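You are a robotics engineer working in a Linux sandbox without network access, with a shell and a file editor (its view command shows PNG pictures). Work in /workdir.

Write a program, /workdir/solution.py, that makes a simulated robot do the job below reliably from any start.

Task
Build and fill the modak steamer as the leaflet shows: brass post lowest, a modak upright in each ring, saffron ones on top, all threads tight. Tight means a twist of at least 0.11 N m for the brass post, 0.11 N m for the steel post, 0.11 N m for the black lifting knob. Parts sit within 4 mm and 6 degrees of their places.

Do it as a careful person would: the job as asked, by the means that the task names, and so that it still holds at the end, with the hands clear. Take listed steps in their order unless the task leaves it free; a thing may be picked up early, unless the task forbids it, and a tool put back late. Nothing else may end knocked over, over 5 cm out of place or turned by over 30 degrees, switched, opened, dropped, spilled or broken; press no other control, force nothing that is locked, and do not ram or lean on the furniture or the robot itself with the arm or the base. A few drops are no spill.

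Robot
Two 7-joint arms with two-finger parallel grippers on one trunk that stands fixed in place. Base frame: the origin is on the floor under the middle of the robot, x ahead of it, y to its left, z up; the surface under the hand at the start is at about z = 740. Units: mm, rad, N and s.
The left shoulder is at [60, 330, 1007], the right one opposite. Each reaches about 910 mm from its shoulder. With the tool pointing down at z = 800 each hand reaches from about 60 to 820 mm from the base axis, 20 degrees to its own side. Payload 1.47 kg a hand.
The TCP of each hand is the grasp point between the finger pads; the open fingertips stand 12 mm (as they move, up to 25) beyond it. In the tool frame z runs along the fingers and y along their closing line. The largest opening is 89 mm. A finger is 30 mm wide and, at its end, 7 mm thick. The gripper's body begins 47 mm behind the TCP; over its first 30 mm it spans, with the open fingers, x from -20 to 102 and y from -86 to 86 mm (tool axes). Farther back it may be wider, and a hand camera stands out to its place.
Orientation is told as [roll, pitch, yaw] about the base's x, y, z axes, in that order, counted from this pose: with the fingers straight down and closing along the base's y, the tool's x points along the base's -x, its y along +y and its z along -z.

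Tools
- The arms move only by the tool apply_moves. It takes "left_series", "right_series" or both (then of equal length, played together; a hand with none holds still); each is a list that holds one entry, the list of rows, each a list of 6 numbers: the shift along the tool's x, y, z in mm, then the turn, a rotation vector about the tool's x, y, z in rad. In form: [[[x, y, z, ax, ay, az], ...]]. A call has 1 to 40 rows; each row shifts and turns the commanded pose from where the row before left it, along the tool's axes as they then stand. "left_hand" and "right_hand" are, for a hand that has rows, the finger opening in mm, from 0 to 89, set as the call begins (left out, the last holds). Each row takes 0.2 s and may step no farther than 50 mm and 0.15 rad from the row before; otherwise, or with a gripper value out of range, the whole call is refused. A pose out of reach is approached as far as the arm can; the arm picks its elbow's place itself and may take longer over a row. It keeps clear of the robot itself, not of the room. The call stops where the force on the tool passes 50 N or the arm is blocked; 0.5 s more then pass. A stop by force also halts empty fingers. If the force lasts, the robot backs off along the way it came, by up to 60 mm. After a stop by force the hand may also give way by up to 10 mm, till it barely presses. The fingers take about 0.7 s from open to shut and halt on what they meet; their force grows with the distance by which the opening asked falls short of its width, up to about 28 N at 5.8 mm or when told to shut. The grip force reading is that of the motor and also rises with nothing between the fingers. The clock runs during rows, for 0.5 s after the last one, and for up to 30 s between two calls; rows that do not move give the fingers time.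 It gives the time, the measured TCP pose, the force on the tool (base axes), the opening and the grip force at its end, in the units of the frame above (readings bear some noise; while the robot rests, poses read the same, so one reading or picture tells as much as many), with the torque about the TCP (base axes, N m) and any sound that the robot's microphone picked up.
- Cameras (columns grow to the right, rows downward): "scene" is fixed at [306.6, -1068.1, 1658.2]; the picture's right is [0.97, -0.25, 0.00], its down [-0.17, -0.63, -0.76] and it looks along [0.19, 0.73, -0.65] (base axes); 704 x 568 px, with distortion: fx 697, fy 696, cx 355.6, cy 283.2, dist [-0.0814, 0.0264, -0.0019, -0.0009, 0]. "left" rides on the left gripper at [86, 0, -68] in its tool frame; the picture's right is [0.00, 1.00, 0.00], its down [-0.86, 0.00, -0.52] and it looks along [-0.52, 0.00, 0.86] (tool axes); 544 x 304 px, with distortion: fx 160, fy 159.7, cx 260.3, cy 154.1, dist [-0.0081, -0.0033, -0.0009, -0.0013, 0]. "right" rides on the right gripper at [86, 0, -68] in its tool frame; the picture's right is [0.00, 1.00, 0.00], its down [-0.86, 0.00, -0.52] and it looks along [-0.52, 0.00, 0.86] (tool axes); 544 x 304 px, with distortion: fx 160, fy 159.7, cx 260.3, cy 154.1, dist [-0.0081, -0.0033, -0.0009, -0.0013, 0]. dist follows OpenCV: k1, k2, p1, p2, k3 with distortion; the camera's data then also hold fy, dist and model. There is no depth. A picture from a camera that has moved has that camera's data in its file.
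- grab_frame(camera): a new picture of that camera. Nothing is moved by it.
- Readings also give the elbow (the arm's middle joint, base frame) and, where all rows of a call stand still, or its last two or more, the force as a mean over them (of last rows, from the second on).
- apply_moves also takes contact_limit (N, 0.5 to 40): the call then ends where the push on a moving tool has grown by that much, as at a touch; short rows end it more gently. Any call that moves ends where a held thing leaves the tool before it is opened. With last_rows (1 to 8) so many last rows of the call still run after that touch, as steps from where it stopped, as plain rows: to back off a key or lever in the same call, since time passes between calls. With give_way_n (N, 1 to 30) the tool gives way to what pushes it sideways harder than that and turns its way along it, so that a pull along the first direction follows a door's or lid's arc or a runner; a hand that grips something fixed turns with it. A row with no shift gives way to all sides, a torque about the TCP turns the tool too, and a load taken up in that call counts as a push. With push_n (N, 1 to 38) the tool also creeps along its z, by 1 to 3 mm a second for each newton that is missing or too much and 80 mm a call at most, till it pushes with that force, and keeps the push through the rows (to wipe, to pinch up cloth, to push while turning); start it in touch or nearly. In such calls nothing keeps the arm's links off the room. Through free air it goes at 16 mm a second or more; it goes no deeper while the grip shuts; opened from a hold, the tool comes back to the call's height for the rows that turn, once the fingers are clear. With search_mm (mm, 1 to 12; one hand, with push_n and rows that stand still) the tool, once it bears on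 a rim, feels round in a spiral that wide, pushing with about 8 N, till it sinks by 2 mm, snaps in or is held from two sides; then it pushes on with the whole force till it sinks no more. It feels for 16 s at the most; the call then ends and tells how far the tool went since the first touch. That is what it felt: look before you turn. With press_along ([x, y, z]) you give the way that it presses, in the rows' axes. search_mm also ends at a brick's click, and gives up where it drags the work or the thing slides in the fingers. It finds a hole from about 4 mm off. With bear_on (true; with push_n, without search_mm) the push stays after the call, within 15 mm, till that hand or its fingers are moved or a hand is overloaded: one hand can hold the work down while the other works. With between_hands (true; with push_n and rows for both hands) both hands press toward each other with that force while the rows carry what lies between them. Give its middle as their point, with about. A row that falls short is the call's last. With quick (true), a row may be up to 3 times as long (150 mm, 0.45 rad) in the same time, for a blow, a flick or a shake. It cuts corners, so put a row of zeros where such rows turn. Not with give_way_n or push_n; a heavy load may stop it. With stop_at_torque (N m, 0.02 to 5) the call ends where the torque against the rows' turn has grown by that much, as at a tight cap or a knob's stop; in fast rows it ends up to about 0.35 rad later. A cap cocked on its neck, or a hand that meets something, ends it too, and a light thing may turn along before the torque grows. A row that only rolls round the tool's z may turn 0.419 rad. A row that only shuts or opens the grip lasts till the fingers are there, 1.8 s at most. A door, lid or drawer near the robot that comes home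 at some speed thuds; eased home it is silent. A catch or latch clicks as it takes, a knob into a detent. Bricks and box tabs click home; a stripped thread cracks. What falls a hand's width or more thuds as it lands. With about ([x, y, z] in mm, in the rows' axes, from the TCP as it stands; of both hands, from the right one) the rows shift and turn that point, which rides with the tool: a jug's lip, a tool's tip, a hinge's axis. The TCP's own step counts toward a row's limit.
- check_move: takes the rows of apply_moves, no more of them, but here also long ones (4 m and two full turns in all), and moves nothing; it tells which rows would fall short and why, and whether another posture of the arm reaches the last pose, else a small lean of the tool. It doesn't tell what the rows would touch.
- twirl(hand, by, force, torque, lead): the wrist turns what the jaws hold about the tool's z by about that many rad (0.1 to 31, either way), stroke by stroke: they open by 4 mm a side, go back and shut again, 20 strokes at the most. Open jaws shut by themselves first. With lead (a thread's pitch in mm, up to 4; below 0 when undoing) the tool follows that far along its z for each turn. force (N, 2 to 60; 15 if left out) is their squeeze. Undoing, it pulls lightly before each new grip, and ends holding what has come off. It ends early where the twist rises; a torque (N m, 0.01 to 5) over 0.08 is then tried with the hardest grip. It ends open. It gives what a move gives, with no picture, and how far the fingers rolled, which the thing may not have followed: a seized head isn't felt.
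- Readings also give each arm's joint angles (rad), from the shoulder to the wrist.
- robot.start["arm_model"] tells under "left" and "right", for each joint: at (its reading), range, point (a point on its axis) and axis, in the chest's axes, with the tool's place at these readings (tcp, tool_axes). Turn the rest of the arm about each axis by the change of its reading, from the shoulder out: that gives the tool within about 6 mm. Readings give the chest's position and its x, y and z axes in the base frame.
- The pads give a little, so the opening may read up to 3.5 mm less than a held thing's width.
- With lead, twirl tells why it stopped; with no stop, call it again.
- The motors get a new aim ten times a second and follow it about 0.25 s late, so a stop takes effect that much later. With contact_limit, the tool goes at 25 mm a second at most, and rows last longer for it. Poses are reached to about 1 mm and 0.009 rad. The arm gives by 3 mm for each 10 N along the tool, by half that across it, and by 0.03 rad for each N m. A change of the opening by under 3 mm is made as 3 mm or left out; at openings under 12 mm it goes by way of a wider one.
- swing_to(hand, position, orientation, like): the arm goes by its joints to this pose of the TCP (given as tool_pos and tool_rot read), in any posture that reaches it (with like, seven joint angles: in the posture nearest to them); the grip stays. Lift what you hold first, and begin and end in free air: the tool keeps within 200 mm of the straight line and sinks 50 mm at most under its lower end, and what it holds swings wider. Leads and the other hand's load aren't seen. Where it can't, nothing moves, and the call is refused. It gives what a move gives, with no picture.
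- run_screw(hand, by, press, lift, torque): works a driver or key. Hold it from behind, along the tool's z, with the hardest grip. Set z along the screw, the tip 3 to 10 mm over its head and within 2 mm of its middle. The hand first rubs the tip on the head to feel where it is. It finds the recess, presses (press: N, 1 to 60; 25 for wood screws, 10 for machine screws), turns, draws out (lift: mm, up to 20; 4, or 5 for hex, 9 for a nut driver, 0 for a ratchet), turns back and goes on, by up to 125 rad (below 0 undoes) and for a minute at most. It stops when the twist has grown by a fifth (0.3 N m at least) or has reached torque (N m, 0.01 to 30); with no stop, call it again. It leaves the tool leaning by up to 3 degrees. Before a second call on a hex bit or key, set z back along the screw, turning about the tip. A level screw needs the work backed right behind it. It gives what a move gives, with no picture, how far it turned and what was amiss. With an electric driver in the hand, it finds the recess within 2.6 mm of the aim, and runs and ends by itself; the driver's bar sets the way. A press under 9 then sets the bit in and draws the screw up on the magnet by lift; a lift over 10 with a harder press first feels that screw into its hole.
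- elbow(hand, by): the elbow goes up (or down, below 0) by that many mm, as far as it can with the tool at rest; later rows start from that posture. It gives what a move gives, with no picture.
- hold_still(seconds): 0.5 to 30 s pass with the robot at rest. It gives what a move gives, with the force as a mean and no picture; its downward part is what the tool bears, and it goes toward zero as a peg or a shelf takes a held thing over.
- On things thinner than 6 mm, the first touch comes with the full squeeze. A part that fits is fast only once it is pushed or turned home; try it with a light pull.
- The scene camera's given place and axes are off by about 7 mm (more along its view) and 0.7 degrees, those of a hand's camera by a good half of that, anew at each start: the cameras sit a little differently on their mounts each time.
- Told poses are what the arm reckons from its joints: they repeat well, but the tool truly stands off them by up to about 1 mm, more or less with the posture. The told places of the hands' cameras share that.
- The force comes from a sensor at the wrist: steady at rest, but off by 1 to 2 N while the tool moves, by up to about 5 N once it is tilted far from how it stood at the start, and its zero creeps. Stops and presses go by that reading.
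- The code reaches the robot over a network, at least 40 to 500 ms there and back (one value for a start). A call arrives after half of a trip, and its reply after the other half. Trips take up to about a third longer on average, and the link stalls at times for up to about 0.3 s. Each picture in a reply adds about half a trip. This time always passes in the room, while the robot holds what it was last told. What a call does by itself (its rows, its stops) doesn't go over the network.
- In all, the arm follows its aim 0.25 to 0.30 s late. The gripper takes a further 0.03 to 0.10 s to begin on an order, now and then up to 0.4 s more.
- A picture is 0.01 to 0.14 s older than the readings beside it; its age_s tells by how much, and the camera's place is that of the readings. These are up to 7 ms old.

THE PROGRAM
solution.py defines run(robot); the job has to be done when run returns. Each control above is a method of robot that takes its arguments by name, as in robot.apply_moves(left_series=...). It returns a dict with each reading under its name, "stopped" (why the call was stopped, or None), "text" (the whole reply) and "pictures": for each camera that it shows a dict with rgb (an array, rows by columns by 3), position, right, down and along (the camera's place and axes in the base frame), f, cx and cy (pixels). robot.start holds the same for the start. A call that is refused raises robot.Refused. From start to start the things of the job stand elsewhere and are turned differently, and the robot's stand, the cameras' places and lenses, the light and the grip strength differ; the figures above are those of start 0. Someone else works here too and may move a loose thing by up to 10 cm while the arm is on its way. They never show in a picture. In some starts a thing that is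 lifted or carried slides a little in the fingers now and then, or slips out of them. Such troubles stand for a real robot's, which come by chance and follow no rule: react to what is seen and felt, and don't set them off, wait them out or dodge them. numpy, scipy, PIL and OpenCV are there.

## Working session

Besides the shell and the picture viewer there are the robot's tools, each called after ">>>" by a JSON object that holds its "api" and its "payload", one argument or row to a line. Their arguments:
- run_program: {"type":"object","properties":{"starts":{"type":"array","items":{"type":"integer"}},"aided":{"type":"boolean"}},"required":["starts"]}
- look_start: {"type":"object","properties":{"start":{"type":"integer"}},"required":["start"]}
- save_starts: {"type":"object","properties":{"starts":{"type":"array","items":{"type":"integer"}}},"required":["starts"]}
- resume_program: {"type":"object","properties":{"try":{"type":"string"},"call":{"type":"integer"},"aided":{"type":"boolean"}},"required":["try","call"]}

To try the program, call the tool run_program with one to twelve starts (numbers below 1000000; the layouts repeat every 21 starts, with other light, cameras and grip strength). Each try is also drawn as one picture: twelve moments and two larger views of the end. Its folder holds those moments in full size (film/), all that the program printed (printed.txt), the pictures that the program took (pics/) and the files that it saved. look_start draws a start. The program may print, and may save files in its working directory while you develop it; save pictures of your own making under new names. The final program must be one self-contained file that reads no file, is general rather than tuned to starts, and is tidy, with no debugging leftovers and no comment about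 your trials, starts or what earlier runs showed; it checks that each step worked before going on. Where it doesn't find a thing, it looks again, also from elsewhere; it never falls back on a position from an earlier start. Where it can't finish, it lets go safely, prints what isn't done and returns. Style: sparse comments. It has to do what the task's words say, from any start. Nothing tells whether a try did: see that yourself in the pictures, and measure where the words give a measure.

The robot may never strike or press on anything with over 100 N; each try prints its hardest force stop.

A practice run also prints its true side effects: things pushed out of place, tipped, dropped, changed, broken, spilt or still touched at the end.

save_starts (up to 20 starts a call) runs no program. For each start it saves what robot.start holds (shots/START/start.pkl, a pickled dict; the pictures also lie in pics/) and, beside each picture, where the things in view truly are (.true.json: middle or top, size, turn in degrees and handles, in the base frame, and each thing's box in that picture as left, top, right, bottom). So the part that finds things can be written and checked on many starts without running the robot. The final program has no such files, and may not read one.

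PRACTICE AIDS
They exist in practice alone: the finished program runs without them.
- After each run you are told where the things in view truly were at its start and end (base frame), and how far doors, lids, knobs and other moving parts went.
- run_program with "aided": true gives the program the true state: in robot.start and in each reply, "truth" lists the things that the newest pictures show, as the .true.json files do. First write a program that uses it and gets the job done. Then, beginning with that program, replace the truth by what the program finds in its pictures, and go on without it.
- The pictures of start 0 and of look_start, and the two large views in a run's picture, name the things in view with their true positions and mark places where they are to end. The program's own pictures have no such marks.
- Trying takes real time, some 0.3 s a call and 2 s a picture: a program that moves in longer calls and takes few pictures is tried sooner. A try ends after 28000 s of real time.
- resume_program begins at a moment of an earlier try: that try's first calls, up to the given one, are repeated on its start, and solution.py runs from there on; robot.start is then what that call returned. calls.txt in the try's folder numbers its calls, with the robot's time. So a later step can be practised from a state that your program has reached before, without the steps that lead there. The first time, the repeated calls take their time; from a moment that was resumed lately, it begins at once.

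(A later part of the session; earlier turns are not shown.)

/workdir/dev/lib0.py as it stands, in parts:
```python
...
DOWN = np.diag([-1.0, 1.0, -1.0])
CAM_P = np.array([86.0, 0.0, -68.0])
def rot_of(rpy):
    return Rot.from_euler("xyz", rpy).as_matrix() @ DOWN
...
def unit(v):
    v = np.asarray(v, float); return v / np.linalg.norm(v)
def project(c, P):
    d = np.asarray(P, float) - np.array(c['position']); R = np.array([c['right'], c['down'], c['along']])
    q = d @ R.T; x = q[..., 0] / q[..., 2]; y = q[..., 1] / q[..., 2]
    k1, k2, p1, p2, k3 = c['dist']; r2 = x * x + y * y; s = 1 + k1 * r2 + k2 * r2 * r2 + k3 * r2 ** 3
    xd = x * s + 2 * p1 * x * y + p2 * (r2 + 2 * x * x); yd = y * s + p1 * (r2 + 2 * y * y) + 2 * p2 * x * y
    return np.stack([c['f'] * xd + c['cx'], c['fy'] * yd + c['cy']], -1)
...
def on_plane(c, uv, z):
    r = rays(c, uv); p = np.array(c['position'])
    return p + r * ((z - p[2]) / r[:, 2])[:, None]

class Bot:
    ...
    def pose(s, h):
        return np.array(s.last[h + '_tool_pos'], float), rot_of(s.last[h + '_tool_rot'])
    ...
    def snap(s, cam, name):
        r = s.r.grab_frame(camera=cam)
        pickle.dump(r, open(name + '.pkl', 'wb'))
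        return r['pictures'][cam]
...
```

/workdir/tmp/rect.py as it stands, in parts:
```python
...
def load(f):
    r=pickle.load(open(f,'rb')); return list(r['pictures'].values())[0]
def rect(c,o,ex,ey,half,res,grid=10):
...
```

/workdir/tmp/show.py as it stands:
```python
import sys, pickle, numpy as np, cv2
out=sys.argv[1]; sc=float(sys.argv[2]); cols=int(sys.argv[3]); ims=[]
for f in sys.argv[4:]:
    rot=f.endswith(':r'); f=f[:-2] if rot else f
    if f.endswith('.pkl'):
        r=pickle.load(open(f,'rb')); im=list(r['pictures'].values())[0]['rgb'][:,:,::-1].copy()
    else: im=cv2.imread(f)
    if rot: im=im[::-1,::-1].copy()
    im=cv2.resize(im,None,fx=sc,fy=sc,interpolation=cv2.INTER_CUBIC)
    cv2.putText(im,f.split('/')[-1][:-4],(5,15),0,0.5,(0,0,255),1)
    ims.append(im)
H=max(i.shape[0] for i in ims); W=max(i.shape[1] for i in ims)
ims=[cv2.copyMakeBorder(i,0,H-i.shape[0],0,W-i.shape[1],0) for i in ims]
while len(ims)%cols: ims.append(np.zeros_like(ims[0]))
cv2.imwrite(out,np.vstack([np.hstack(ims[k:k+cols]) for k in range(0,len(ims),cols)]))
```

View /workdir/tmp/a.png

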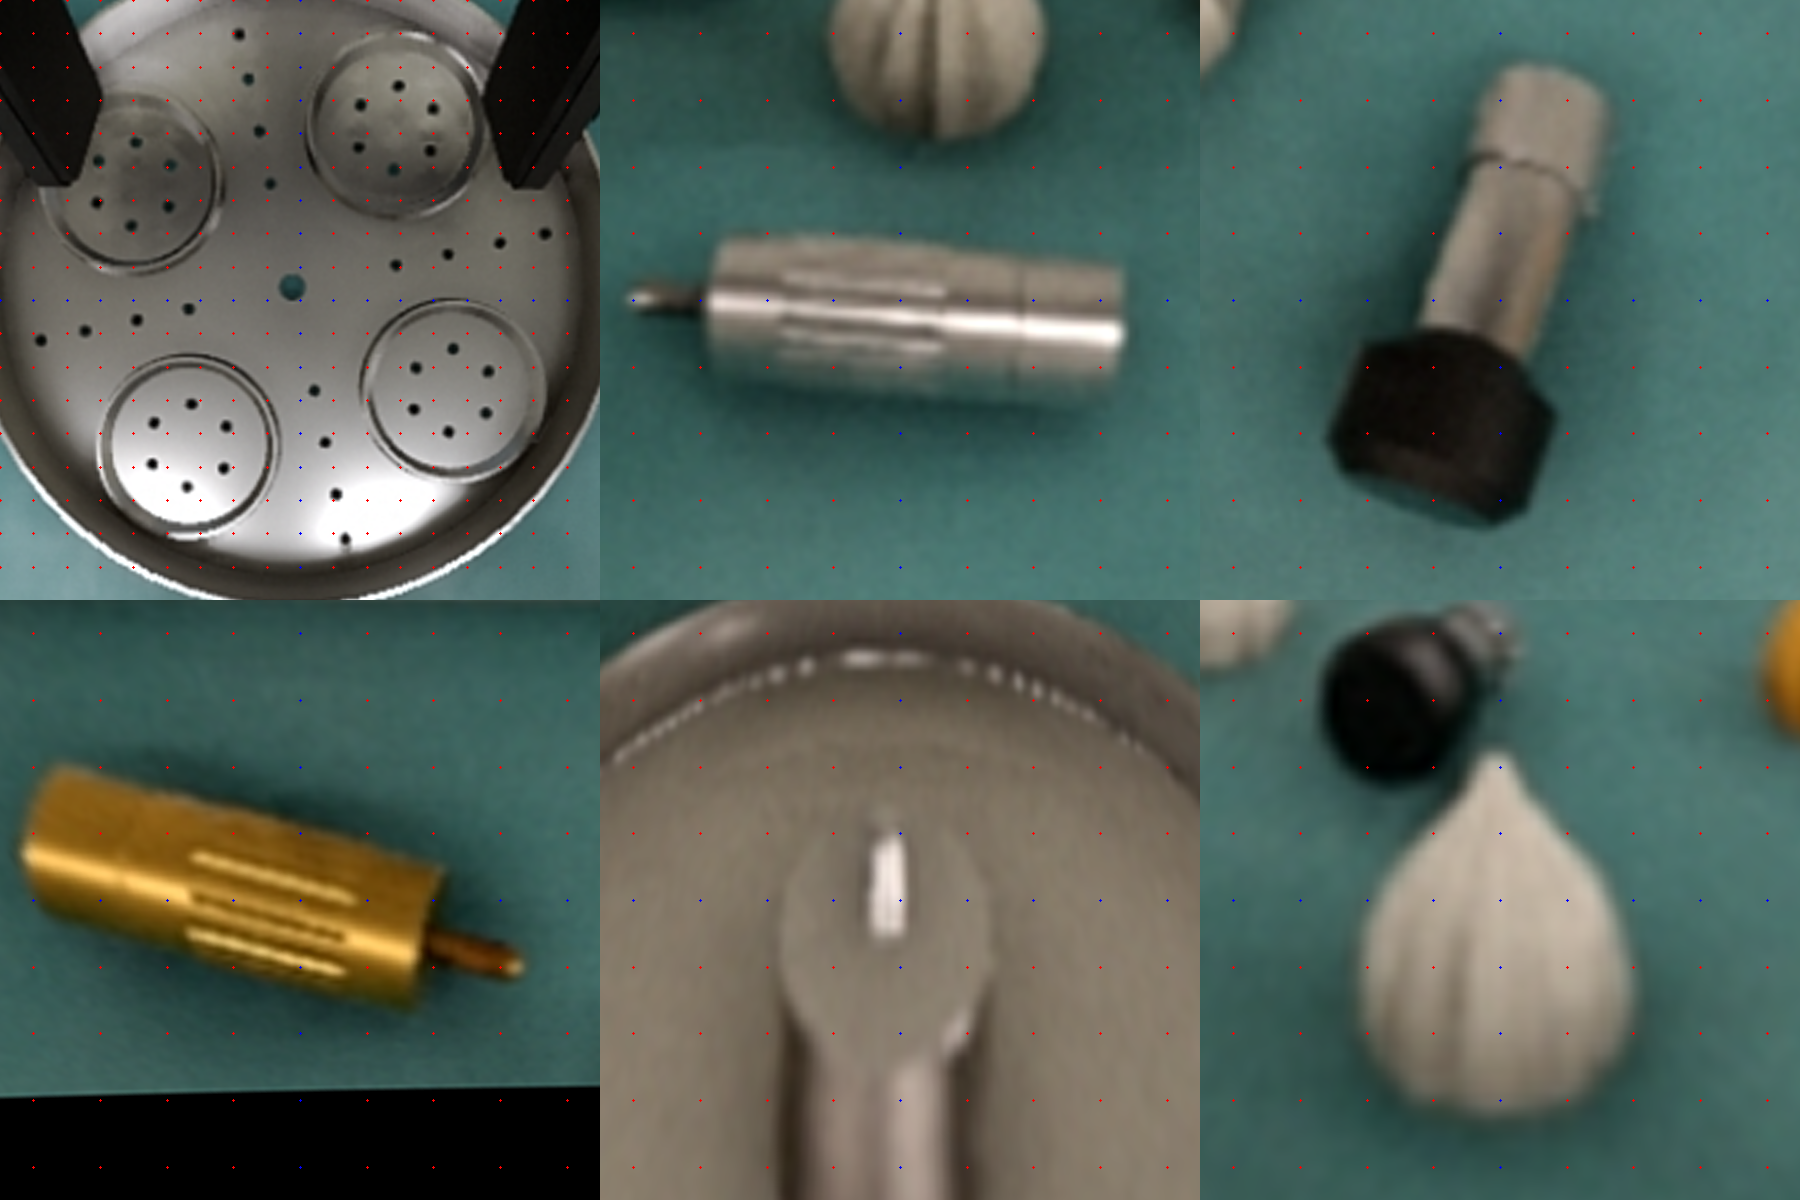

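View /workdir/runs/004_start0/film.png

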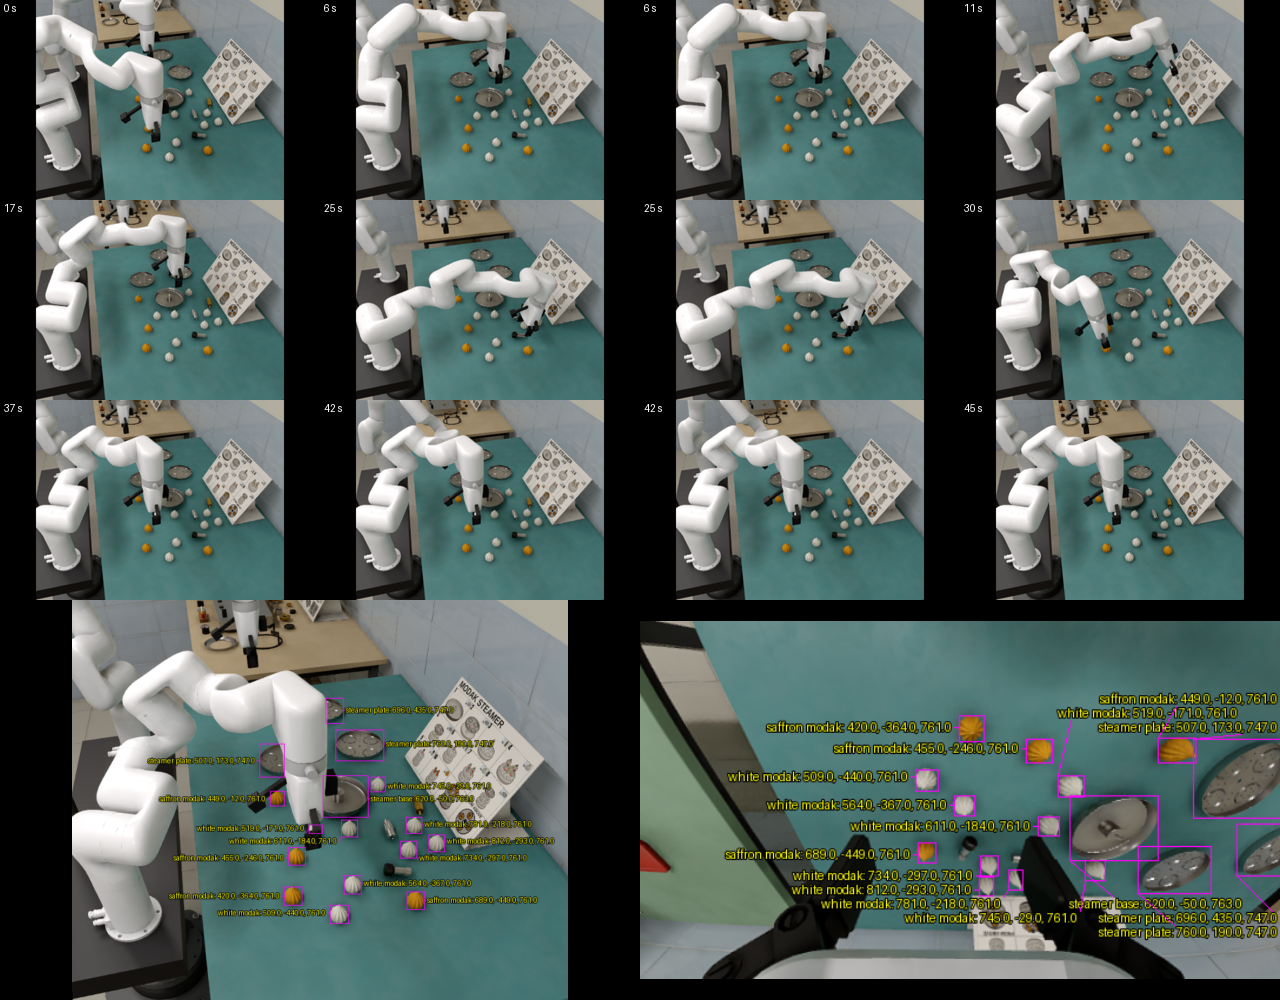

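```bash
cd /workdir; cat >> dev/lib0.py <<'E'

def ori(yaw, pitch=0.0, roll=0.0):
    # degrees; pitch > 0 swings the fingers toward the camera's side
    return Rot.from_euler('z', yaw, degrees=True).as_matrix() @ Rot.from_euler('y', pitch, degrees=True).as_matrix() @ Rot.from_euler('x', roll, degrees=True).as_matrix() @ DOWN

class Kin:
    def __init__(s, model, chest):
        s.q0 = np.array(model['at']); s.lim = np.array(model['range']); s.pt = np.array(model['point']) + chest
        s.ax = np.array([unit(a) for a in model['axis']]); s.tcp = np.array(model['tcp']) + chest
        s.R0 = np.array(model['tool_axes']).T
    def fk(s, q):
        R = np.eye(3); t = np.zeros(3); P = []; A = []
        for i in range(7):
            P.append(R @ s.pt[i] + t); A.append(R @ s.ax[i])
            Ri = cv2.Rodrigues(s.ax[i] * (q[i] - s.q0[i]))[0]
            t = t + R @ (s.pt[i] - Ri @ s.pt[i]); R = R @ Ri
        return R @ s.tcp + t, R @ s.R0, np.array(P), np.array(A)
    def step(s, q, p, R, its=8):
        q = q.copy()
        for _ in range(its):
            p0, R0, P, A = s.fk(q)
            e = np.r_[(p - p0) / 300, cv2.Rodrigues(R @ R0.T)[0].ravel()]
            if np.abs(e).max() < 1e-3: break
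            J = np.vstack([np.cross(A, p0 - P).T / 300, A.T])
            q += J.T @ np.linalg.solve(J @ J.T + 1e-3 * np.eye(6), e)
        return q, np.abs(e).max()

def swing_path(p0, R0, p1, R1, wind, n):
    a, b = R0[:, 2], R1[:, 2]; c = np.cross(a, b)
    sw = c / max(np.linalg.norm(c), 1e-9) * math.atan2(np.linalg.norm(c), a @ b)
    M = (Rot.from_rotvec(sw).as_matrix() @ R0).T @ R1
    spin = math.atan2(M[1, 0], M[0, 0]) + 2 * math.pi * wind
    if n is None: return np.linalg.norm(sw) + abs(spin)
    return [(p0 + (p1 - p0) * f, Rot.from_rotvec(sw * f).as_matrix() @ R0 @ Rot.from_rotvec([0, 0, spin * f]).as_matrix()) for f in np.arange(1, n + 1) / n]

def to_rows(p0, R0, path):
    out = []
    for p, R in path:
        out.append([float(x) for x in np.r_[R0.T @ (p - p0), Rot.from_matrix(R0.T @ R).as_rotvec()]]); p0, R0 = p, R
    return out

class Bot2(Bot):
    def __init__(s, robot):
        Bot.__init__(s, robot)
        st = robot.start
        if 'arm_model' not in st: st = pickle.load(open('/workdir/shots/0/start.pkl', 'rb'))
        s.kin = {h: Kin(st['arm_model'][h], np.array(st['chest position'])) for h in ('left', 'right')}
        s.log = []
    def go(s, h, p=None, R=None, grip=None, step=40, turn=0.14, still=0, quiet=False, **kw):
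        p0, R0 = s.pose(h)
        p = p0 if p is None else np.array(p, float); R = R0 if R is None else R
        best = None
        for wind in (0, -1, 1):
            ang = swing_path(p0, R0, p, R, wind, None)
            if ang > 7: continue
            n = max(1, int(math.ceil(max(np.linalg.norm(p - p0) / step, ang / turn))))
            path = swing_path(p0, R0, p, R, wind, n)
            q = np.array(s.last[h + '_joint angles'])
            for a, b in path: q, e = s.kin[h].step(q, a, b)
            if best is None or abs(q[6]) < best[0] and best[0] > 2.9: best = (abs(q[6]), path, q)
        rows = to_rows(p0, R0, best[1]) + [[0.] * 6] * still
        for i in range(0, len(rows), 40):
            a = {h + '_series': [rows[i:i + 40]]}
            if grip is not None: a[h + '_hand'] = grip
            s.last = s.r.apply_moves(**a, **kw)
            if s.last['stopped']: print('STOP', s.last['stopped']); break
        p1, R1 = s.pose(h)
        s.log.append((h, p1, R1, s.last[h + '_joint angles'], s.last[h + '_elbow'], best[2]))
        if not quiet: print(h[0], p1, 'e', (p1 - p).round(1), np.degrees(Rot.from_matrix(R1 @ R.T).as_rotvec()).round(1), 'F', s.last[h + '_force'], 'T', s.last[h + '_torque'], 'w', s.last[h + '_grip_width'], s.last[h + '_grasp_force'], 'q7 %.2f/%.2f' % (s.last[h + '_joint angles'][6], best[2][6]))
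        return s.last
    def view(s, h, target, dist, elev, azim, name, roll=0, **kw):
        R = ori(azim, elev - 58.85)
        along = R @ np.array([-0.517, 0, 0.856])
        R = Rot.from_rotvec(along * math.radians(roll)).as_matrix() @ R
        s.go(h, np.array(target) - dist * along - R @ CAM_P, R, still=1, **kw)
        return s.snap(h, name)
E
cat > dev/e2.py <<'E'
def run(robot):
    b = Bot2(robot)
    r = robot.check_move(right_series=[[[0, 0, 0, 0, 0, -1.0], [-300, 0, 0, 0, 0, 0], [-300, 0, 0, 0, 0, 0], [0, 0, 0, 0, 0, 3.0]]])
    print({k: v for k, v in r.items() if k != 'truth'})
    r = robot.check_move(right_series=[[[0, 0, 0, 0, 0, -1.0], [0, 0, 100, 0, 0, 0]]])
    print({k: v for k, v in r.items() if k != 'truth'})
    b.go('left', [450, 200, 1000], ori(30))
    k = 0
    for az, el, d in ((20, 85, 135), (60, 60, 150), (100, 80, 190), (140, 58, 140), (180, 70, 135), (220, 55, 200), (270, 65, 140), (270, 85, 250), (180, 59, 300)):
        b.view('left', [507, 173, 745], d, el, az, 'pl_%d' % k); k += 1
    b.go('left', [450, 200, 1000], ori(270))
    b.go('left', [450, 150, 1000], ori(270, -80))
    b.go('right', [450, -150, 1000], ori(90, 0))
    for w in (89, 60, 40, 22, 0):
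        b.go('right', grip=w, still=5)
        b.snap('left', 'g_side%d' % w); b.snap('right', 'g_own%d' % w)
    b.go('right', [450, -100, 1000], ori(180, 0), grip=89)
    b.snap('left', 'g_front'); b.snap('scene', 'g_scene')
    b.go('left', [450, 450, 1000], ori(270))
    k = 0
    for az, el, d in ((60, 85, 135), (100, 60, 150), (130, 50, 170)):
        b.view('right', [507, 173, 745], d, el, az, 'pr_%d' % k); k += 1
    b.go('right', [500, -100, 950], ori(90))
    k = 0
    for az, el, d in ((60, 75, 130), (100, 45, 140), (160, 60, 130), (220, 60, 130)):
        b.view('right', [620, -50, 775], d, el, az, 'ba_%d' % k); k += 1
    b.go('right', [500, -300, 950], ori(90))
    k = 0
    for az, el, d in ((30, 59, 130), (90, 59, 130), (160, 75, 130), (240, 59, 130)):
        b.view('right', [679, -355, 752], d, el, az, 'kn_%d' % k); k += 1
    b.go('right', [600, -300, 950], ori(90))
    k = 0
    for az, el, d in ((30, 59, 135), (90, 45, 140), (160, 75, 135)):
        b.view('right', [713, -209, 752], d, el, az, 'st_%d' % k); k += 1
    b.go('right', [450, -400, 950], ori(90))
    k = 0
    for az, el, d in ((90, 85, 120), (90, 45, 130), (90, 20, 140)):
        b.view('right', [420, -364, 760], d, el, az, 'mo_%d' % k); k += 1
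    b.go('right', [450, -400, 950], ori(90))
    pickle.dump(b.log, open('log.pkl', 'wb'))
E
cat dev/lib0.py dev/e2.py > solution.py
```

```text
(no output)
```

>>> {"api": "run_program", "payload": {
  "starts": [0]
}}

```text
start 0: the program ran to its end; ended at 121 s after 82 calls; force stops 0; side effects: none; picture: runs/005_start0/film.png
truly, at the start (base frame, mm): steamer base middle [620.0, -50.0, 763.0], turned -90.0 degrees; steamer plate middle [507.0, 173.0, 747.0], turned -123.0 degrees; white modak middle [519.0, -171.0, 761.0], turned -167.0 degrees; white modak middle [734.0, -297.0, 761.0], turned -178.0 degrees; white modak middle [564.0, -367.0, 761.0], turned 107.0 degrees; white modak middle [611.0, -184.0, 761.0], turned 165.0 degrees; steamer plate middle [696.0, 435.0, 747.0], turned -34.0 degrees; white modak middle [745.0, -29.0, 761.0], turned 79.0 degrees; white modak middle [509.0, -440.0, 761.0], turned -174.0 degrees; white modak middle [812.0, -293.0, 761.0], turned -104.0 degrees; white modak middle [781.0, -218.0, 761.0], turned 0.0 degrees; steamer plate middle [760.0, 190.0, 747.0], turned -65.0 degrees; saffron modak middle [455.0, -246.0, 761.0], turned 47.0 degrees; saffron modak middle [420.0, -364.0, 761.0], turned -63.0 degrees; saffron modak middle [689.0, -449.0, 761.0], turned -5.0 degrees; saffron modak middle [449.0, -12.0, 761.0], turned -53.0 degrees
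truly, at the end (base frame, mm): steamer base middle [620.0, -50.0, 763.0], turned -90.0 degrees; steamer plate middle [507.0, 173.0, 747.0], turned -123.0 degrees; white modak middle [519.0, -171.0, 761.0], turned -167.0 degrees; white modak middle [734.0, -297.0, 761.0], turned -178.0 degrees; white modak middle [564.0, -367.0, 761.0], turned 107.0 degrees; white modak middle [611.0, -184.0, 761.0], turned 165.0 degrees; steamer plate middle [696.0, 435.0, 747.0], turned -34.0 degrees; white modak middle [745.0, -29.0, 761.0], turned 79.0 degrees; white modak middle [509.0, -440.0, 761.0], turned -174.0 degrees; white modak middle [812.0, -293.0, 761.0], turned -104.0 degrees; white modak middle [781.0, -218.0, 761.0], turned 0.0 degrees; steamer plate middle [760.0, 190.0, 747.0], turned -65.0 degrees; saffron modak middle [455.0, -246.0, 761.0], turned 47.0 degrees; saffron modak middle [420.0, -364.0, 761.0], turned -63.0 degrees; saffron modak middle [689.0, -449.0, 761.0], turned -5.0 degrees; saffron modak middle [449.0, -12.0, 761.0], turned -53.0 degrees
.18
r [515.8 162.5 821.7] e [-0.1  0.1  0.4] [ 0.1 -0.1  0.1] F [-0.5, -0.2, 0.5] T [0.02, -0.08, -0.01] w 88.8 0.1 q7 1.72/1.73
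r [ 500.3 -100.2  949.6] e [ 0.3 -0.2 -0.4] [0.1 0.2 0.2] F [-0.4, -0.2, 0.5] T [0.02, -0.06, 0.0] w 88.8 0.0 q7 2.06/2.07
r [635.7 -24.6 811.1] e [ 0.7 -0.7 -0.2] [-0.1 -0.2 -0.1] F [-1.3, -0.8, 0.1] T [0.12, -0.19, 0.03] w 88.8 0.0 q7 2.67/2.67
r [619.3 -49.3 828.6] e [-0.6 -0.1  0. ] [ 0.1 -0.2 -0.1] F [0.0, 0.3, 0.4] T [-0.06, 0.0, 0.01] w 88.8 0.1 q7 1.80/1.78
r [601.8 -43.9 817.6] e [ 0.3 -0.6 -0.3] [0.1 0.3 0.1] F [-0.4, -0.2, 0.2] T [0.03, -0.06, 0.01] w 88.8 0.1 q7 1.07/1.07
r [604.9 -62.7 817.8] e [-0.  -0.1 -0.1] [-0.2 -0.1  0.1] F [-0.3, -0.1, 0.3] T [0.01, -0.03, 0.0] w 88.8 0.0 q7 0.07/0.08
r [ 499.3 -300.   950.2] e [-0.7  0.   0.2] [-0.2 -0.1 -0.3] F [-0.4, 0.4, 0.4] T [-0.06, -0.05, 0.0] w 88.8 0.1 q7 1.62/1.61
r [ 695.5 -343.3  794.8] e [ 0.1  2.2 -0.4] [ 0.1 -0.1  0.4] F [-0.6, -0.3, 0.5] T [0.03, -0.09, 0.0] w 88.8 0.0 q7 2.70/2.70
r [ 679.  -336.6  796.2] e [ 0.  -0.5  1. ] [-0.   0.2 -0.2] F [-0.6, -0.3, 0.3] T [0.04, -0.08, 0.0] w 88.8 0.1 q7 1.77/1.77
r [ 650.7 -344.   787.8] e [-0.   0.7 -0.5] [ 0.  0. -0.] F [0.1, 0.1, 0.4] T [-0.02, 0.02, 0.0] w 88.8 0.2 q7 0.92/0.91
r [ 669.2 -371.4  795. ] e [-0.3 -0.  -0.2] [ 0.1  0.2 -0.1] F [-0.7, -0.2, 0.3] T [0.02, -0.09, 0.01] w 88.8 0.0 q7 -0.69/-0.69
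r [ 599.7 -300.8  950.5] e [-0.3 -0.8  0.5] [ 0.  -0.2  0.2] F [-0.7, -0.4, 0.3] T [0.05, -0.11, 0.0] w 88.8 0.0 q7 1.75/1.76
r [ 727.1 -200.2  798.7] e [-0.   0.6 -0.8] [0.1 0.1 0. ] F [-0.6, -0.2, 0.5] T [0.02, -0.1, 0.01] w 88.8 0.0 q7 2.94/2.95
r [ 712.6 -208.8  806.3] e [-0.4 -0.6  0.7] [ 0.1 -0.  -0.1] F [-0.1, 0.1, 0.5] T [-0.04, -0.02, 0.0] w 88.8 0.1 q7 1.85/1.84
r [ 686.  -197.6  793. ] e [ 0.1  1.6 -0.2] [-0.3  0.   0.3] F [-0.7, 0.9, 0.7] T [-0.09, -0.05, 0.0] w 88.8 0.0 q7 1.17/1.17
r [ 449.2 -401.1  949.7] e [-0.8 -1.1 -0.3] [ 0.3 -0.2 -0.4] F [-0.3, -0.3, 0.2] T [0.05, -0.05, 0.0] w 88.8 0.0 q7 1.20/1.19
r [ 419.8 -327.5  780. ] e [-0.2 -0.3 -0.6] [-0.3  0.5  0.1] F [-1.6, -0.8, 0.5] T [0.13, -0.21, 0.11] w 88.8 0.0 q7 2.01/2.19
r [ 419.7 -355.3  807.1] e [-0.3  0.8  0.6] [-0.  -0.3  0.1] F [-0.2, 0.2, 0.4] T [-0.05, -0.04, 0.0] w 88.8 0.0 q7 1.63/1.58
r [ 420.2 -386.1  808.8] e [ 0.2 -0.2 -0.1] [ 0.1 -0.3  0. ] F [0.7, 1.0, 0.2] T [-0.16, 0.07, 0.06] w 88.8 0.2 q7 1.32/1.33
r [ 451.1 -400.4  949.4] e [ 1.1 -0.4 -0.6] [-0.1  0.4  0. ] F [-0.7, -0.1, 0.4] T [0.01, -0.11, 0.0] w 88.8 0.0 q7 1.74/1.72
```

```bash
cd /workdir; d=runs/005_start0; head -26 $d/printed.txt | cut -c1-900; python3 tmp/show.py tmp/a.png 1.0 3 $d/{g_side89,g_side22,g_side0,g_front,g_own40,g_own0}.pkl $d/{ba_0,ba_1,kn_1,st_1,mo_0,mo_2}.pkl:r
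```

```text
{'stopped': None, 'text': 'right hand would fall short: row 3, 4 (row 3: the arm is stretched; short by 120.0 mm and 0.0 rad; no clear posture reaches the last pose from here)', 'right hand would fall short': 'row 3, 4 (row 3: the arm is stretched; short by 120.0 mm and 0.0 rad; no clear posture reaches the last pose from here)', 'pictures': {}}
{'stopped': None, 'text': 'every row is in reach', 'every row is in reach': '', 'pictures': {}}
l [449.2 200.1 999.7] e [-0.8  0.1 -0.3] [-0.1 -0.1 -0.1] F [-0.6, -0.1, 0.1] T [0.02, -0.09, -0.01] w 88.8 0.0 q7 -2.34/-2.34
l [540.4 186.  781.1] e [0.  0.9 0.5] [0.2 0.2 0. ] F [-0.1, 0.0, 1.1] T [0.03, -0.09, 0.0] w 88.8 0.0 q7 -2.65/-2.66
l [512.5 180.7 805.3] e [ 0.7 -0.7  0.1] [0.1 0.1 0.2] F [0.3, 0.1, 0.0] T [0.0, 0.03, -0.01] w 88.8 0.2 q7 -1.79/-1.80
l [502.6 195.6 837.1] e [-0.5  0.2 -0.6] [ 0.  -0.1 -0. ] F [-0.3, -0.3, 0.4] T [0.06, -0.05, 0.02] w 88.8 0.0 q7 -1.69/-1.69
l [497.3 181.  797.5] e [ 0.1 -0.3  0.5] [-0.2 -0.  -0.1] F [0.0, 0.2, 0.1] T [-0.02, -0.01, 0.0] w 88.8 0.1 q7 -0.39/-0.39
l [481.5 173.  788.2] e [-0.4  0.  -0.3] [ 0.3 -0.1  0. ] F [0.2, -0.1, -0.2] T [0.01, 0.02, 0.0] w 88.8 0.0 q7 0.49/0.47
l [525.5 188.9 846.6] e [-0.1  0.3 -0.2] [0.1 0.  0. ] F [-0.2, 0.0, 0.2] T [0.0, -0.03, 0.0] w 88.8 0.0 q7 0.86/0.86
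l [506.7 154.4 795.2] e [-0.3  0.5  0.1] [-0.1  0.1  0.2] F [0.1, 0.3, 0.0] T [-0.03, 0.01, 0.0] w 88.8 0.2 q7 1.93/1.95
l [507.3 146.8 896.1] e [ 0.3 -0.7  1. ] [-0.3 -0.3 -0.3] F [-0.1, 0.6, -1.1] T [-0.02, 0.02, -0.01] w 88.8 0.1 q7 2.20/2.20
l [575.7 173.4 933.7] e [ 0.1  0.4 -0.3] [0.1 0.2 0.2] F [0.0, 0.1, -0.1] T [0.0, -0.01, 0.0] w 88.8 0.1 q7 0.24/0.23
l [450.  200.1 998.9] e [ 0.   0.1 -1.1] [-0.1 -0.2  0. ] F [0.0, 0.1, 0.1] T [-0.01, 0.02, 0.0] w 88.8 0.1 q7 1.96/1.95
l [ 449.9  150.3 1001. ] e [-0.1  0.3  1. ] [ 0.1  0.2 -0.2] F [-1.5, 0.8, 1.2] T [0.15, -0.04, 0.23] w 88.8 0.0 q7 0.73/0.73
r [ 450.2 -150.6 1000.2] e [ 0.2 -0.6  0.2] [-0.1  0.1 -0.2] F [0.0, -0.5, 0.4] T [0.05, 0.0, 0.0] w 88.8 0.0 q7 1.75/1.74
r [ 449.9 -150.3 1000.1] e [-0.3  0.3 -0.1] [ 0.1 -0.  -0.1] F [-0.2, -0.1, 0.3] T [0.01, -0.03, 0.0] w 88.8 0.1 q7 1.75/1.75
r [ 449.9 -150.4 1000.1] e [ 0.  -0.1  0. ] [0.  0.  0.2] F [-0.1, 0.0, 0.2] T [-0.01, -0.02, 0.0] w 60.0 0.0 q7 1.75/1.75
r [ 449.9 -150.4 1000.1] e [0. 0. 0.] [0. 0. 0.] F [-0.2, -0.2, 0.2] T [0.02, -0.03, 0.0] w 40.0 0.0 q7 1.75/1.75
r [ 449.9 -150.4 1000.1] e [0. 0. 0.] [0. 0. 0.] F [-0.1, -0.1, 0.2] T [0.01, -0.03, 0.0] w 22.1 0.1 q7 1.75/1.75
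r [ 449.9 -150.4 1000.1] e [0. 0. 0.] [0. 0. 0.] F [-0.1, -0.1, 0.1] T [0.01, -0.02, 0.0] w 0.0 23.0 q7 1.75/1.75
r [ 449.7  -99.8 1000.2] e [-0.3  0.2  0.2] [ 0.  -0.1  0.1] F [-0.3, -0.2, 0.0] T [0.03, -0.03, 0.0] w 88.8 0.0 q7 0.44/0.43
l [450.2 450.6 999.8] e [ 0.2  0.6 -0.2] [-0.1 -0.   0.1] F [-0.2, 0.1, -0.1] T [-0.02, -0.02, 0.01] w 88.8 0.1 q7 1.45/1.45
r [503.9 124.6 838.7] e [-20.9 -79.2  58.1] [ -6.7 -24.4 -58. ] F [-1.1, -1.0, 0.0] T [0.15, -0.15, 0.01] w 88.8 0.1 q7 -2.14/-2.98
r [506.1 181.6 805.3] e [ 0.8 -0.9  0.1] [-0.1  0.  -0.1] F [-0.3, -0.2, 0.4] T [0.04, -0.04, 0.01] w 88.8 0.0 q7 2.34/2.18
r [515.8 162.5 821.7] e [-0.1  0.1  0.4] [ 0.1 -0.1  0.1] F [-0.5, -0.2, 0.5] T [0.02, -0.08, -0.01] w 88.8 0.1 q7 1.72/1.73
r [ 500.3 -100.2  949.6] e [ 0.3 -0.2 -0.4] [0.1 0.2 0.2] F [-0.4, -0.2, 0.5] T [0.02, -0.06, 0.0] w 88.8 0.0 q7 2.06/2.07
```

View /workdir/tmp/a.png

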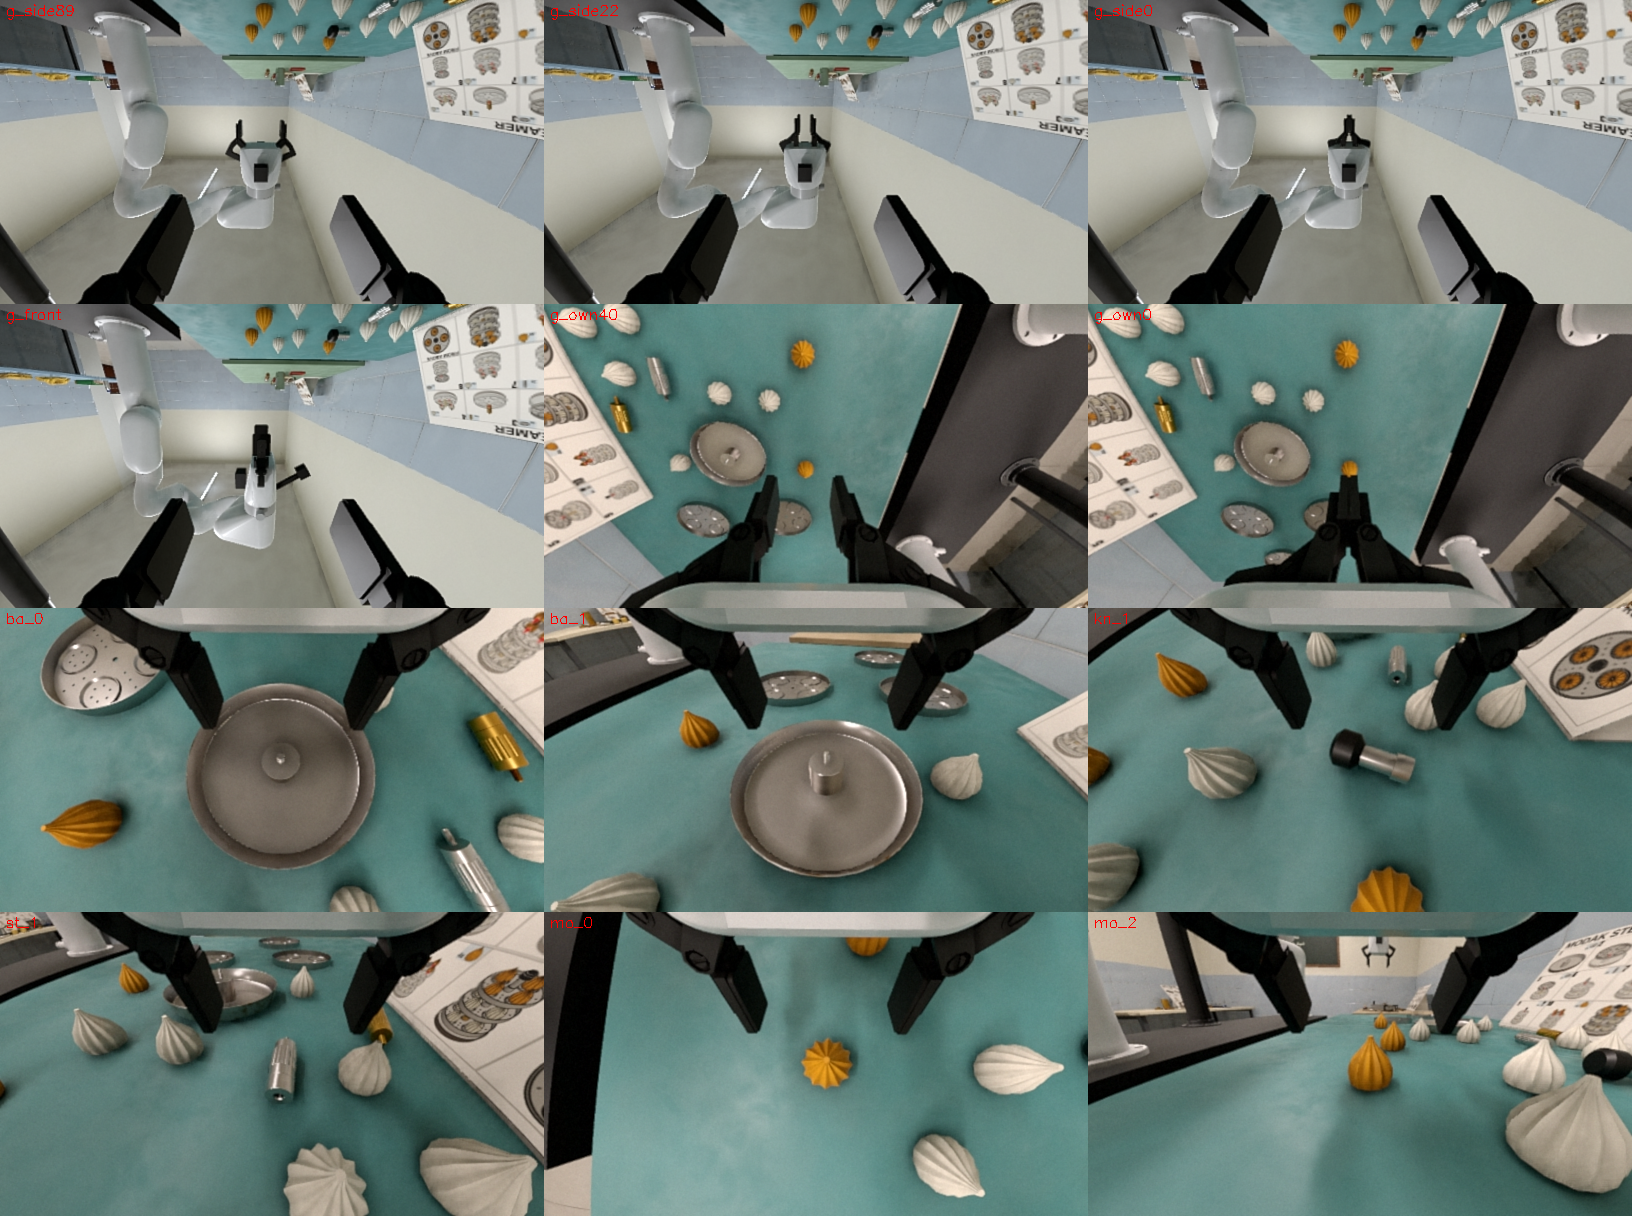

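```bash
cd /workdir; cat > tmp/ba.py <<'E'
import sys; sys.path.insert(0,'dev'); sys.path.insert(0,'tmp')
from lib0 import *
from scipy.optimize import least_squares
from scipy import ndimage as ni
d='runs/005_start0/'
def load(f):
    r=pickle.load(open(f,'rb')); h=list(r['pictures'])[0]; c=r['pictures'][h]; c['p']=np.array(r[h+'_tool_pos']); c['R']=rot_of(r[h+'_tool_rot']); return c
def fix(c,x):
    c=dict(c); M=np.array([c['right'],c['down'],c['along']]).T
    c['position']=c['position']+M@x[:3]; M=M@Rot.from_rotvec(x[3:6]/100).as_matrix(); c['right'],c['down'],c['along']=M.T; return c
def pattern(g):
    P=[(0,0)]
    for k in range(4):
        a=np.pi/4+k*np.pi/2
        for r in g[:4]: P.append((r*np.cos(a),r*np.sin(a)))
    for k in range(4):
        a=k*np.pi/2
        for j in range(6): P.append((g[4]*np.cos(a)+g[5]*np.cos(j*np.pi/3+g[6]),g[4]*np.sin(a)+g[5]*np.sin(j*np.pi/3+g[6])))
    return np.array(P)
def world(g,o):
    P=pattern(g); c,s=np.cos(o[3]),np.sin(o[3]); return np.c_[P@np.array([[c,s],[-s,c]]),np.zeros(len(P))]+o[:3]
def spots(c):
    g=np.log(c['rgb'][...,0].astype(np.float32)+12)
    r=cv2.GaussianBlur(g,(0,0),2.4)-cv2.GaussianBlur(g,(0,0),1.0)
    b=cv2.GaussianBlur(g,(0,0),1.3); xx=cv2.Sobel(b,-1,2,0); yy=cv2.Sobel(b,-1,0,2); xy=cv2.Sobel(b,-1,1,1)
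    m=(xx+yy)/2-np.sqrt(((xx-yy)/2)**2+xy**2)
    v,u=np.nonzero((m==ni.maximum_filter(m,5))&(m>0.06)); ok=(u>2)&(v>2)&(u<541)&(v<301); u,v=u[ok],v[ok]
    du=(r[v,u+1]-r[v,u-1])/(2*(2*r[v,u]-r[v,u+1]-r[v,u-1])); dv=(r[v+1,u]-r[v-1,u])/(2*(2*r[v,u]-r[v+1,u]-r[v-1,u]))
    return np.c_[u+np.clip(du,-1,1),v+np.clip(dv,-1,1)]
if __name__=='__main__':
  g=np.array([28,42.3,56.5,68.7,50.6,11.2,0.]); 
  for names in (['pl_%d'%k for k in range(8)],['pr_1','pr_2']):
    cs=[load(d+n+'.pkl') for n in names]; S=[spots(c) for c in cs]
    print(cs[0]['R'].T@(cs[0]['position']-cs[0]['p']), (np.array([cs[0]['right'],cs[0]['down'],cs[0]['along']])@cs[0]['R']).round(4))
    M=[]
    for c,s in zip(cs,S):
        best=None
        Q=on_plane(c,s,742)[:,:2]
        for sc in np.arange(.9,1.2,.02):
          for a in np.radians([-123,-33]):
            W=world(g*np.r_[[sc]*6,1],np.array([0,0,0,a]))[:,:2]
            D=(Q[:,None]-W[None]).reshape(-1,2); D=D[np.linalg.norm(D-[507,173],axis=1)<20]
            n=(np.linalg.norm(D[:,None]-D[None],axis=2)<1.5).sum(1)
            if best is None or n.max()>best[0]: best=(n.max(),sc,a,D[n.argmax()],W)
        E=np.linalg.norm((best[4]+best[3])[:,None]-Q[None],axis=2); i=np.nonzero(E.min(1)<2.5)[0]
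        print(best[:4],len(i)); M.append((i,s[E.argmin(1)[i]])); a0=best[2]
    def res(x,free):
        W=world(x[10:17] if free else g,x[6:10]); return np.concatenate([(project(fix(c,x),W[i])-uv).ravel() for c,(i,uv) in zip(cs,M)])
    free=len(cs)>3
    r=least_squares(res,np.r_[np.zeros(6),507,173,742,a0,g],loss='soft_l1',f_scale=.3,args=(free,))
    print(r.x.round(2),np.median(np.abs(r.fun)),np.degrees(r.x[9]))
    print(np.sqrt(np.diag(np.linalg.pinv(r.jac.T@r.jac))).round(3)*.2)
    if free: g=r.x[10:17]
    for c,(i,uv) in zip(cs,M):
        e=project(fix(c,r.x),world(g,r.x[6:10])[i])-uv; print(np.median(e,0).round(2),np.median(np.abs(e-np.median(e,0)),0).round(2))
E
python3 tmp/ba.py
```

```text
Traceback (most recent call last):
  File "/workdir/tmp/ba.py", line 33, in <module>
    cs=[load(d+n+'.pkl') for n in names]; S=[spots(c) for c in cs]
        ~~~~^^^^^^^^^^^^
  File "/workdir/tmp/ba.py", line 7, in load
    r=pickle.load(open(f,'rb')); h=list(r['pictures'])[0]; c=r['pictures'][h]; c['p']=np.array(r[h+'_tool_pos']); c['R']=rot_of(r[h+'_tool_rot']); return c
                                                                                               ~^^^^^^^^^^^^^^^
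KeyError: 'left_tool_pos'
```

```bash
cd /workdir; sed -i "s/; c\['p'\]=np.array(r\[h+'_tool_pos'\]); c\['R'\]=rot_of(r\[h+'_tool_rot'\])//; /cs\[0\]\['R'\]/d" tmp/ba.py; python3 tmp/ba.py; python3 -c "
import pickle; r=pickle.load(open('runs/005_start0/pl_0.pkl','rb')); print(r.keys(), r['text'])"
```

```text
(np.int64(41), np.float64(1.1), np.float64(-2.1467549799530254), array([509.88242571, 175.41663234])) 41
(np.int64(41), np.float64(1.1), np.float64(-2.1467549799530254), array([508.05843351, 177.539162  ])) 41
(np.int64(41), np.float64(1.06), np.float64(-2.1467549799530254), array([506.42917382, 176.19534566])) 41
(np.int64(41), np.float64(1.1), np.float64(-2.1467549799530254), array([504.91160901, 175.54864286])) 41
(np.int64(41), np.float64(1.1), np.float64(-2.1467549799530254), array([503.97869292, 172.69167886])) 41
(np.int64(41), np.float64(1.06), np.float64(-2.1467549799530254), array([505.59721449, 171.03394873])) 41
(np.int64(42), np.float64(1.1), np.float64(-2.1467549799530254), array([509.65567196, 170.68632107])) 41
(np.int64(41), np.float64(1.04), np.float64(-2.1467549799530254), array([507.6370815 , 171.65317321])) 41
[-2.0800e+00 -2.8000e+00  1.4240e+01 -5.0000e-02  8.2000e-01 -1.1700e+00
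  5.0775e+02  1.7376e+02  7.4168e+02 -2.1400e+00  2.8030e+01  4.2020e+01
  5.6040e+01  6.8110e+01  5.0040e+01  1.1000e+01 -0.0000e+00] 0.12636276366636423 -122.38075821465677
[0.0618 0.0678 0.222  0.0372 0.04   0.1864 0.0136 0.0134 0.0692 0.0018
 0.0574 0.074  0.0918 0.1098 0.0768 0.023  0.0014]
[ 0.33 -0.05] [0.08 0.07]
[-0.12 -0.02] [0.08 0.07]
[-0.1   0.11] [0.06 0.05]
[0.17 0.03] [0.08 0.06]
[ 0.   -0.23] [0.09 0.08]
[-0.12 -0.  ] [0.07 0.09]
[-0.21  0.21] [0.07 0.1 ]
[0.16 0.02] [0.05 0.05]
(np.int64(41), np.float64(0.9800000000000001), np.float64(-2.1467549799530254), array([507.46526435, 170.71567303])) 41
(np.int64(40), np.float64(0.9800000000000001), np.float64(-2.1467549799530254), array([509.08997119, 171.44275394])) 40
[-3.103220e+03  5.363700e+03 -7.777420e+03 -2.000000e-01  5.800000e-01
 -1.890000e+00  3.434240e+03  1.469860e+03  1.015475e+04 -2.130000e+00
  2.803000e+01  4.202000e+01  5.604000e+01  6.811000e+01  5.004000e+01
  1.100000e+01 -0.000000e+00] 0.054430844722901384 -122.11743076267798
[1.1212082e+03 1.9379464e+03 2.8110742e+03 1.4400000e-01 7.8620000e-01
 1.1074000e+00 1.0581584e+03 4.6842900e+02 3.4024234e+03 1.3400000e-02
 0.0000000e+00 0.0000000e+00 0.0000000e+00 0.0000000e+00 0.0000000e+00
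 0.0000000e+00 0.0000000e+00]
[ 0.01 -0.  ] [0.05 0.06]
[ 0.01 -0.01] [0.06 0.06]
dict_keys(['stopped', 'text', 'taken', 'pictures']) taken
```

```bash
cd /workdir; cat > tmp/g.py <<'E'
import sys; sys.path.insert(0,'dev'); sys.path.insert(0,'tmp')
from ba import *
from rect import rect
XL=np.array([-2.08,-2.8,14.24,-0.05,0.82,-1.17])
g=np.array([28,42,56,68,50,11,0.]); W=world(g,np.array([507.5,173.5,741.6,np.radians(-122.4)]))
cs=[load(d+n+'.pkl') for n in ['pr_1','pr_2']]; M=[]
for c in cs:
    s=spots(c); E=np.linalg.norm(project(c,W)[:,None]-s[None],axis=2); i=np.nonzero(E.min(1)<4)[0]; M.append((i,s[E.argmin(1)[i]]))
XR=least_squares(lambda x:np.concatenate([(project(fix(c,x),W[i])-uv).ravel() for c,(i,uv) in zip(cs,M)]),np.zeros(6),loss='soft_l1',f_scale=.3).x
if __name__=='__main__':
    print(XR.round(2))
    L=lambda n:fix(load(d+n+'.pkl'),XL)
    ims=[rect(L('g_side89'),[450,-150,1070],[1,0,0],[0,0,1],130,.4,20),rect(L('g_side22'),[450,-150,1070],[1,0,0],[0,0,1],130,.4,20),rect(L('g_front'),[450,-100,1070],[1,0,0],[0,0,1],130,.4,20)]
    ims=[(255*(i/255.)**.6).astype(np.uint8) for i in ims]
    cv2.imwrite('tmp/a.png',np.hstack(ims))
    R=lambda n:fix(load(d+n+'.pkl'),XR)
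    def side(n,o,half=45,res=.18):
        c=R(n); v=np.array(o)-c['position']; ex=unit(np.cross(v,[0,0,1])); return rect(c,o,ex,unit(np.cross(ex,v)),half,res)
    ims=[side('mo_2',[420,-364,760]),side('mo_0',[420,-364,752]),rect(R('ba_1'),[620,-50,770],unit(np.cross(R('ba_1')['along'],[0,0,1])),[0,0,1],45,.18),
    side('kn_1',[679,-355,754]),side('st_0',[713,-209,751]),side('st_2',[713,-209,751])]
    cv2.imwrite('tmp/b.png',np.vstack([np.hstack(ims[:3]),np.hstack(ims[3:])]))
E
python3 tmp/g.py
```

```text
[-1.54  1.98 -0.59  0.09  0.93 -1.3 ]
```

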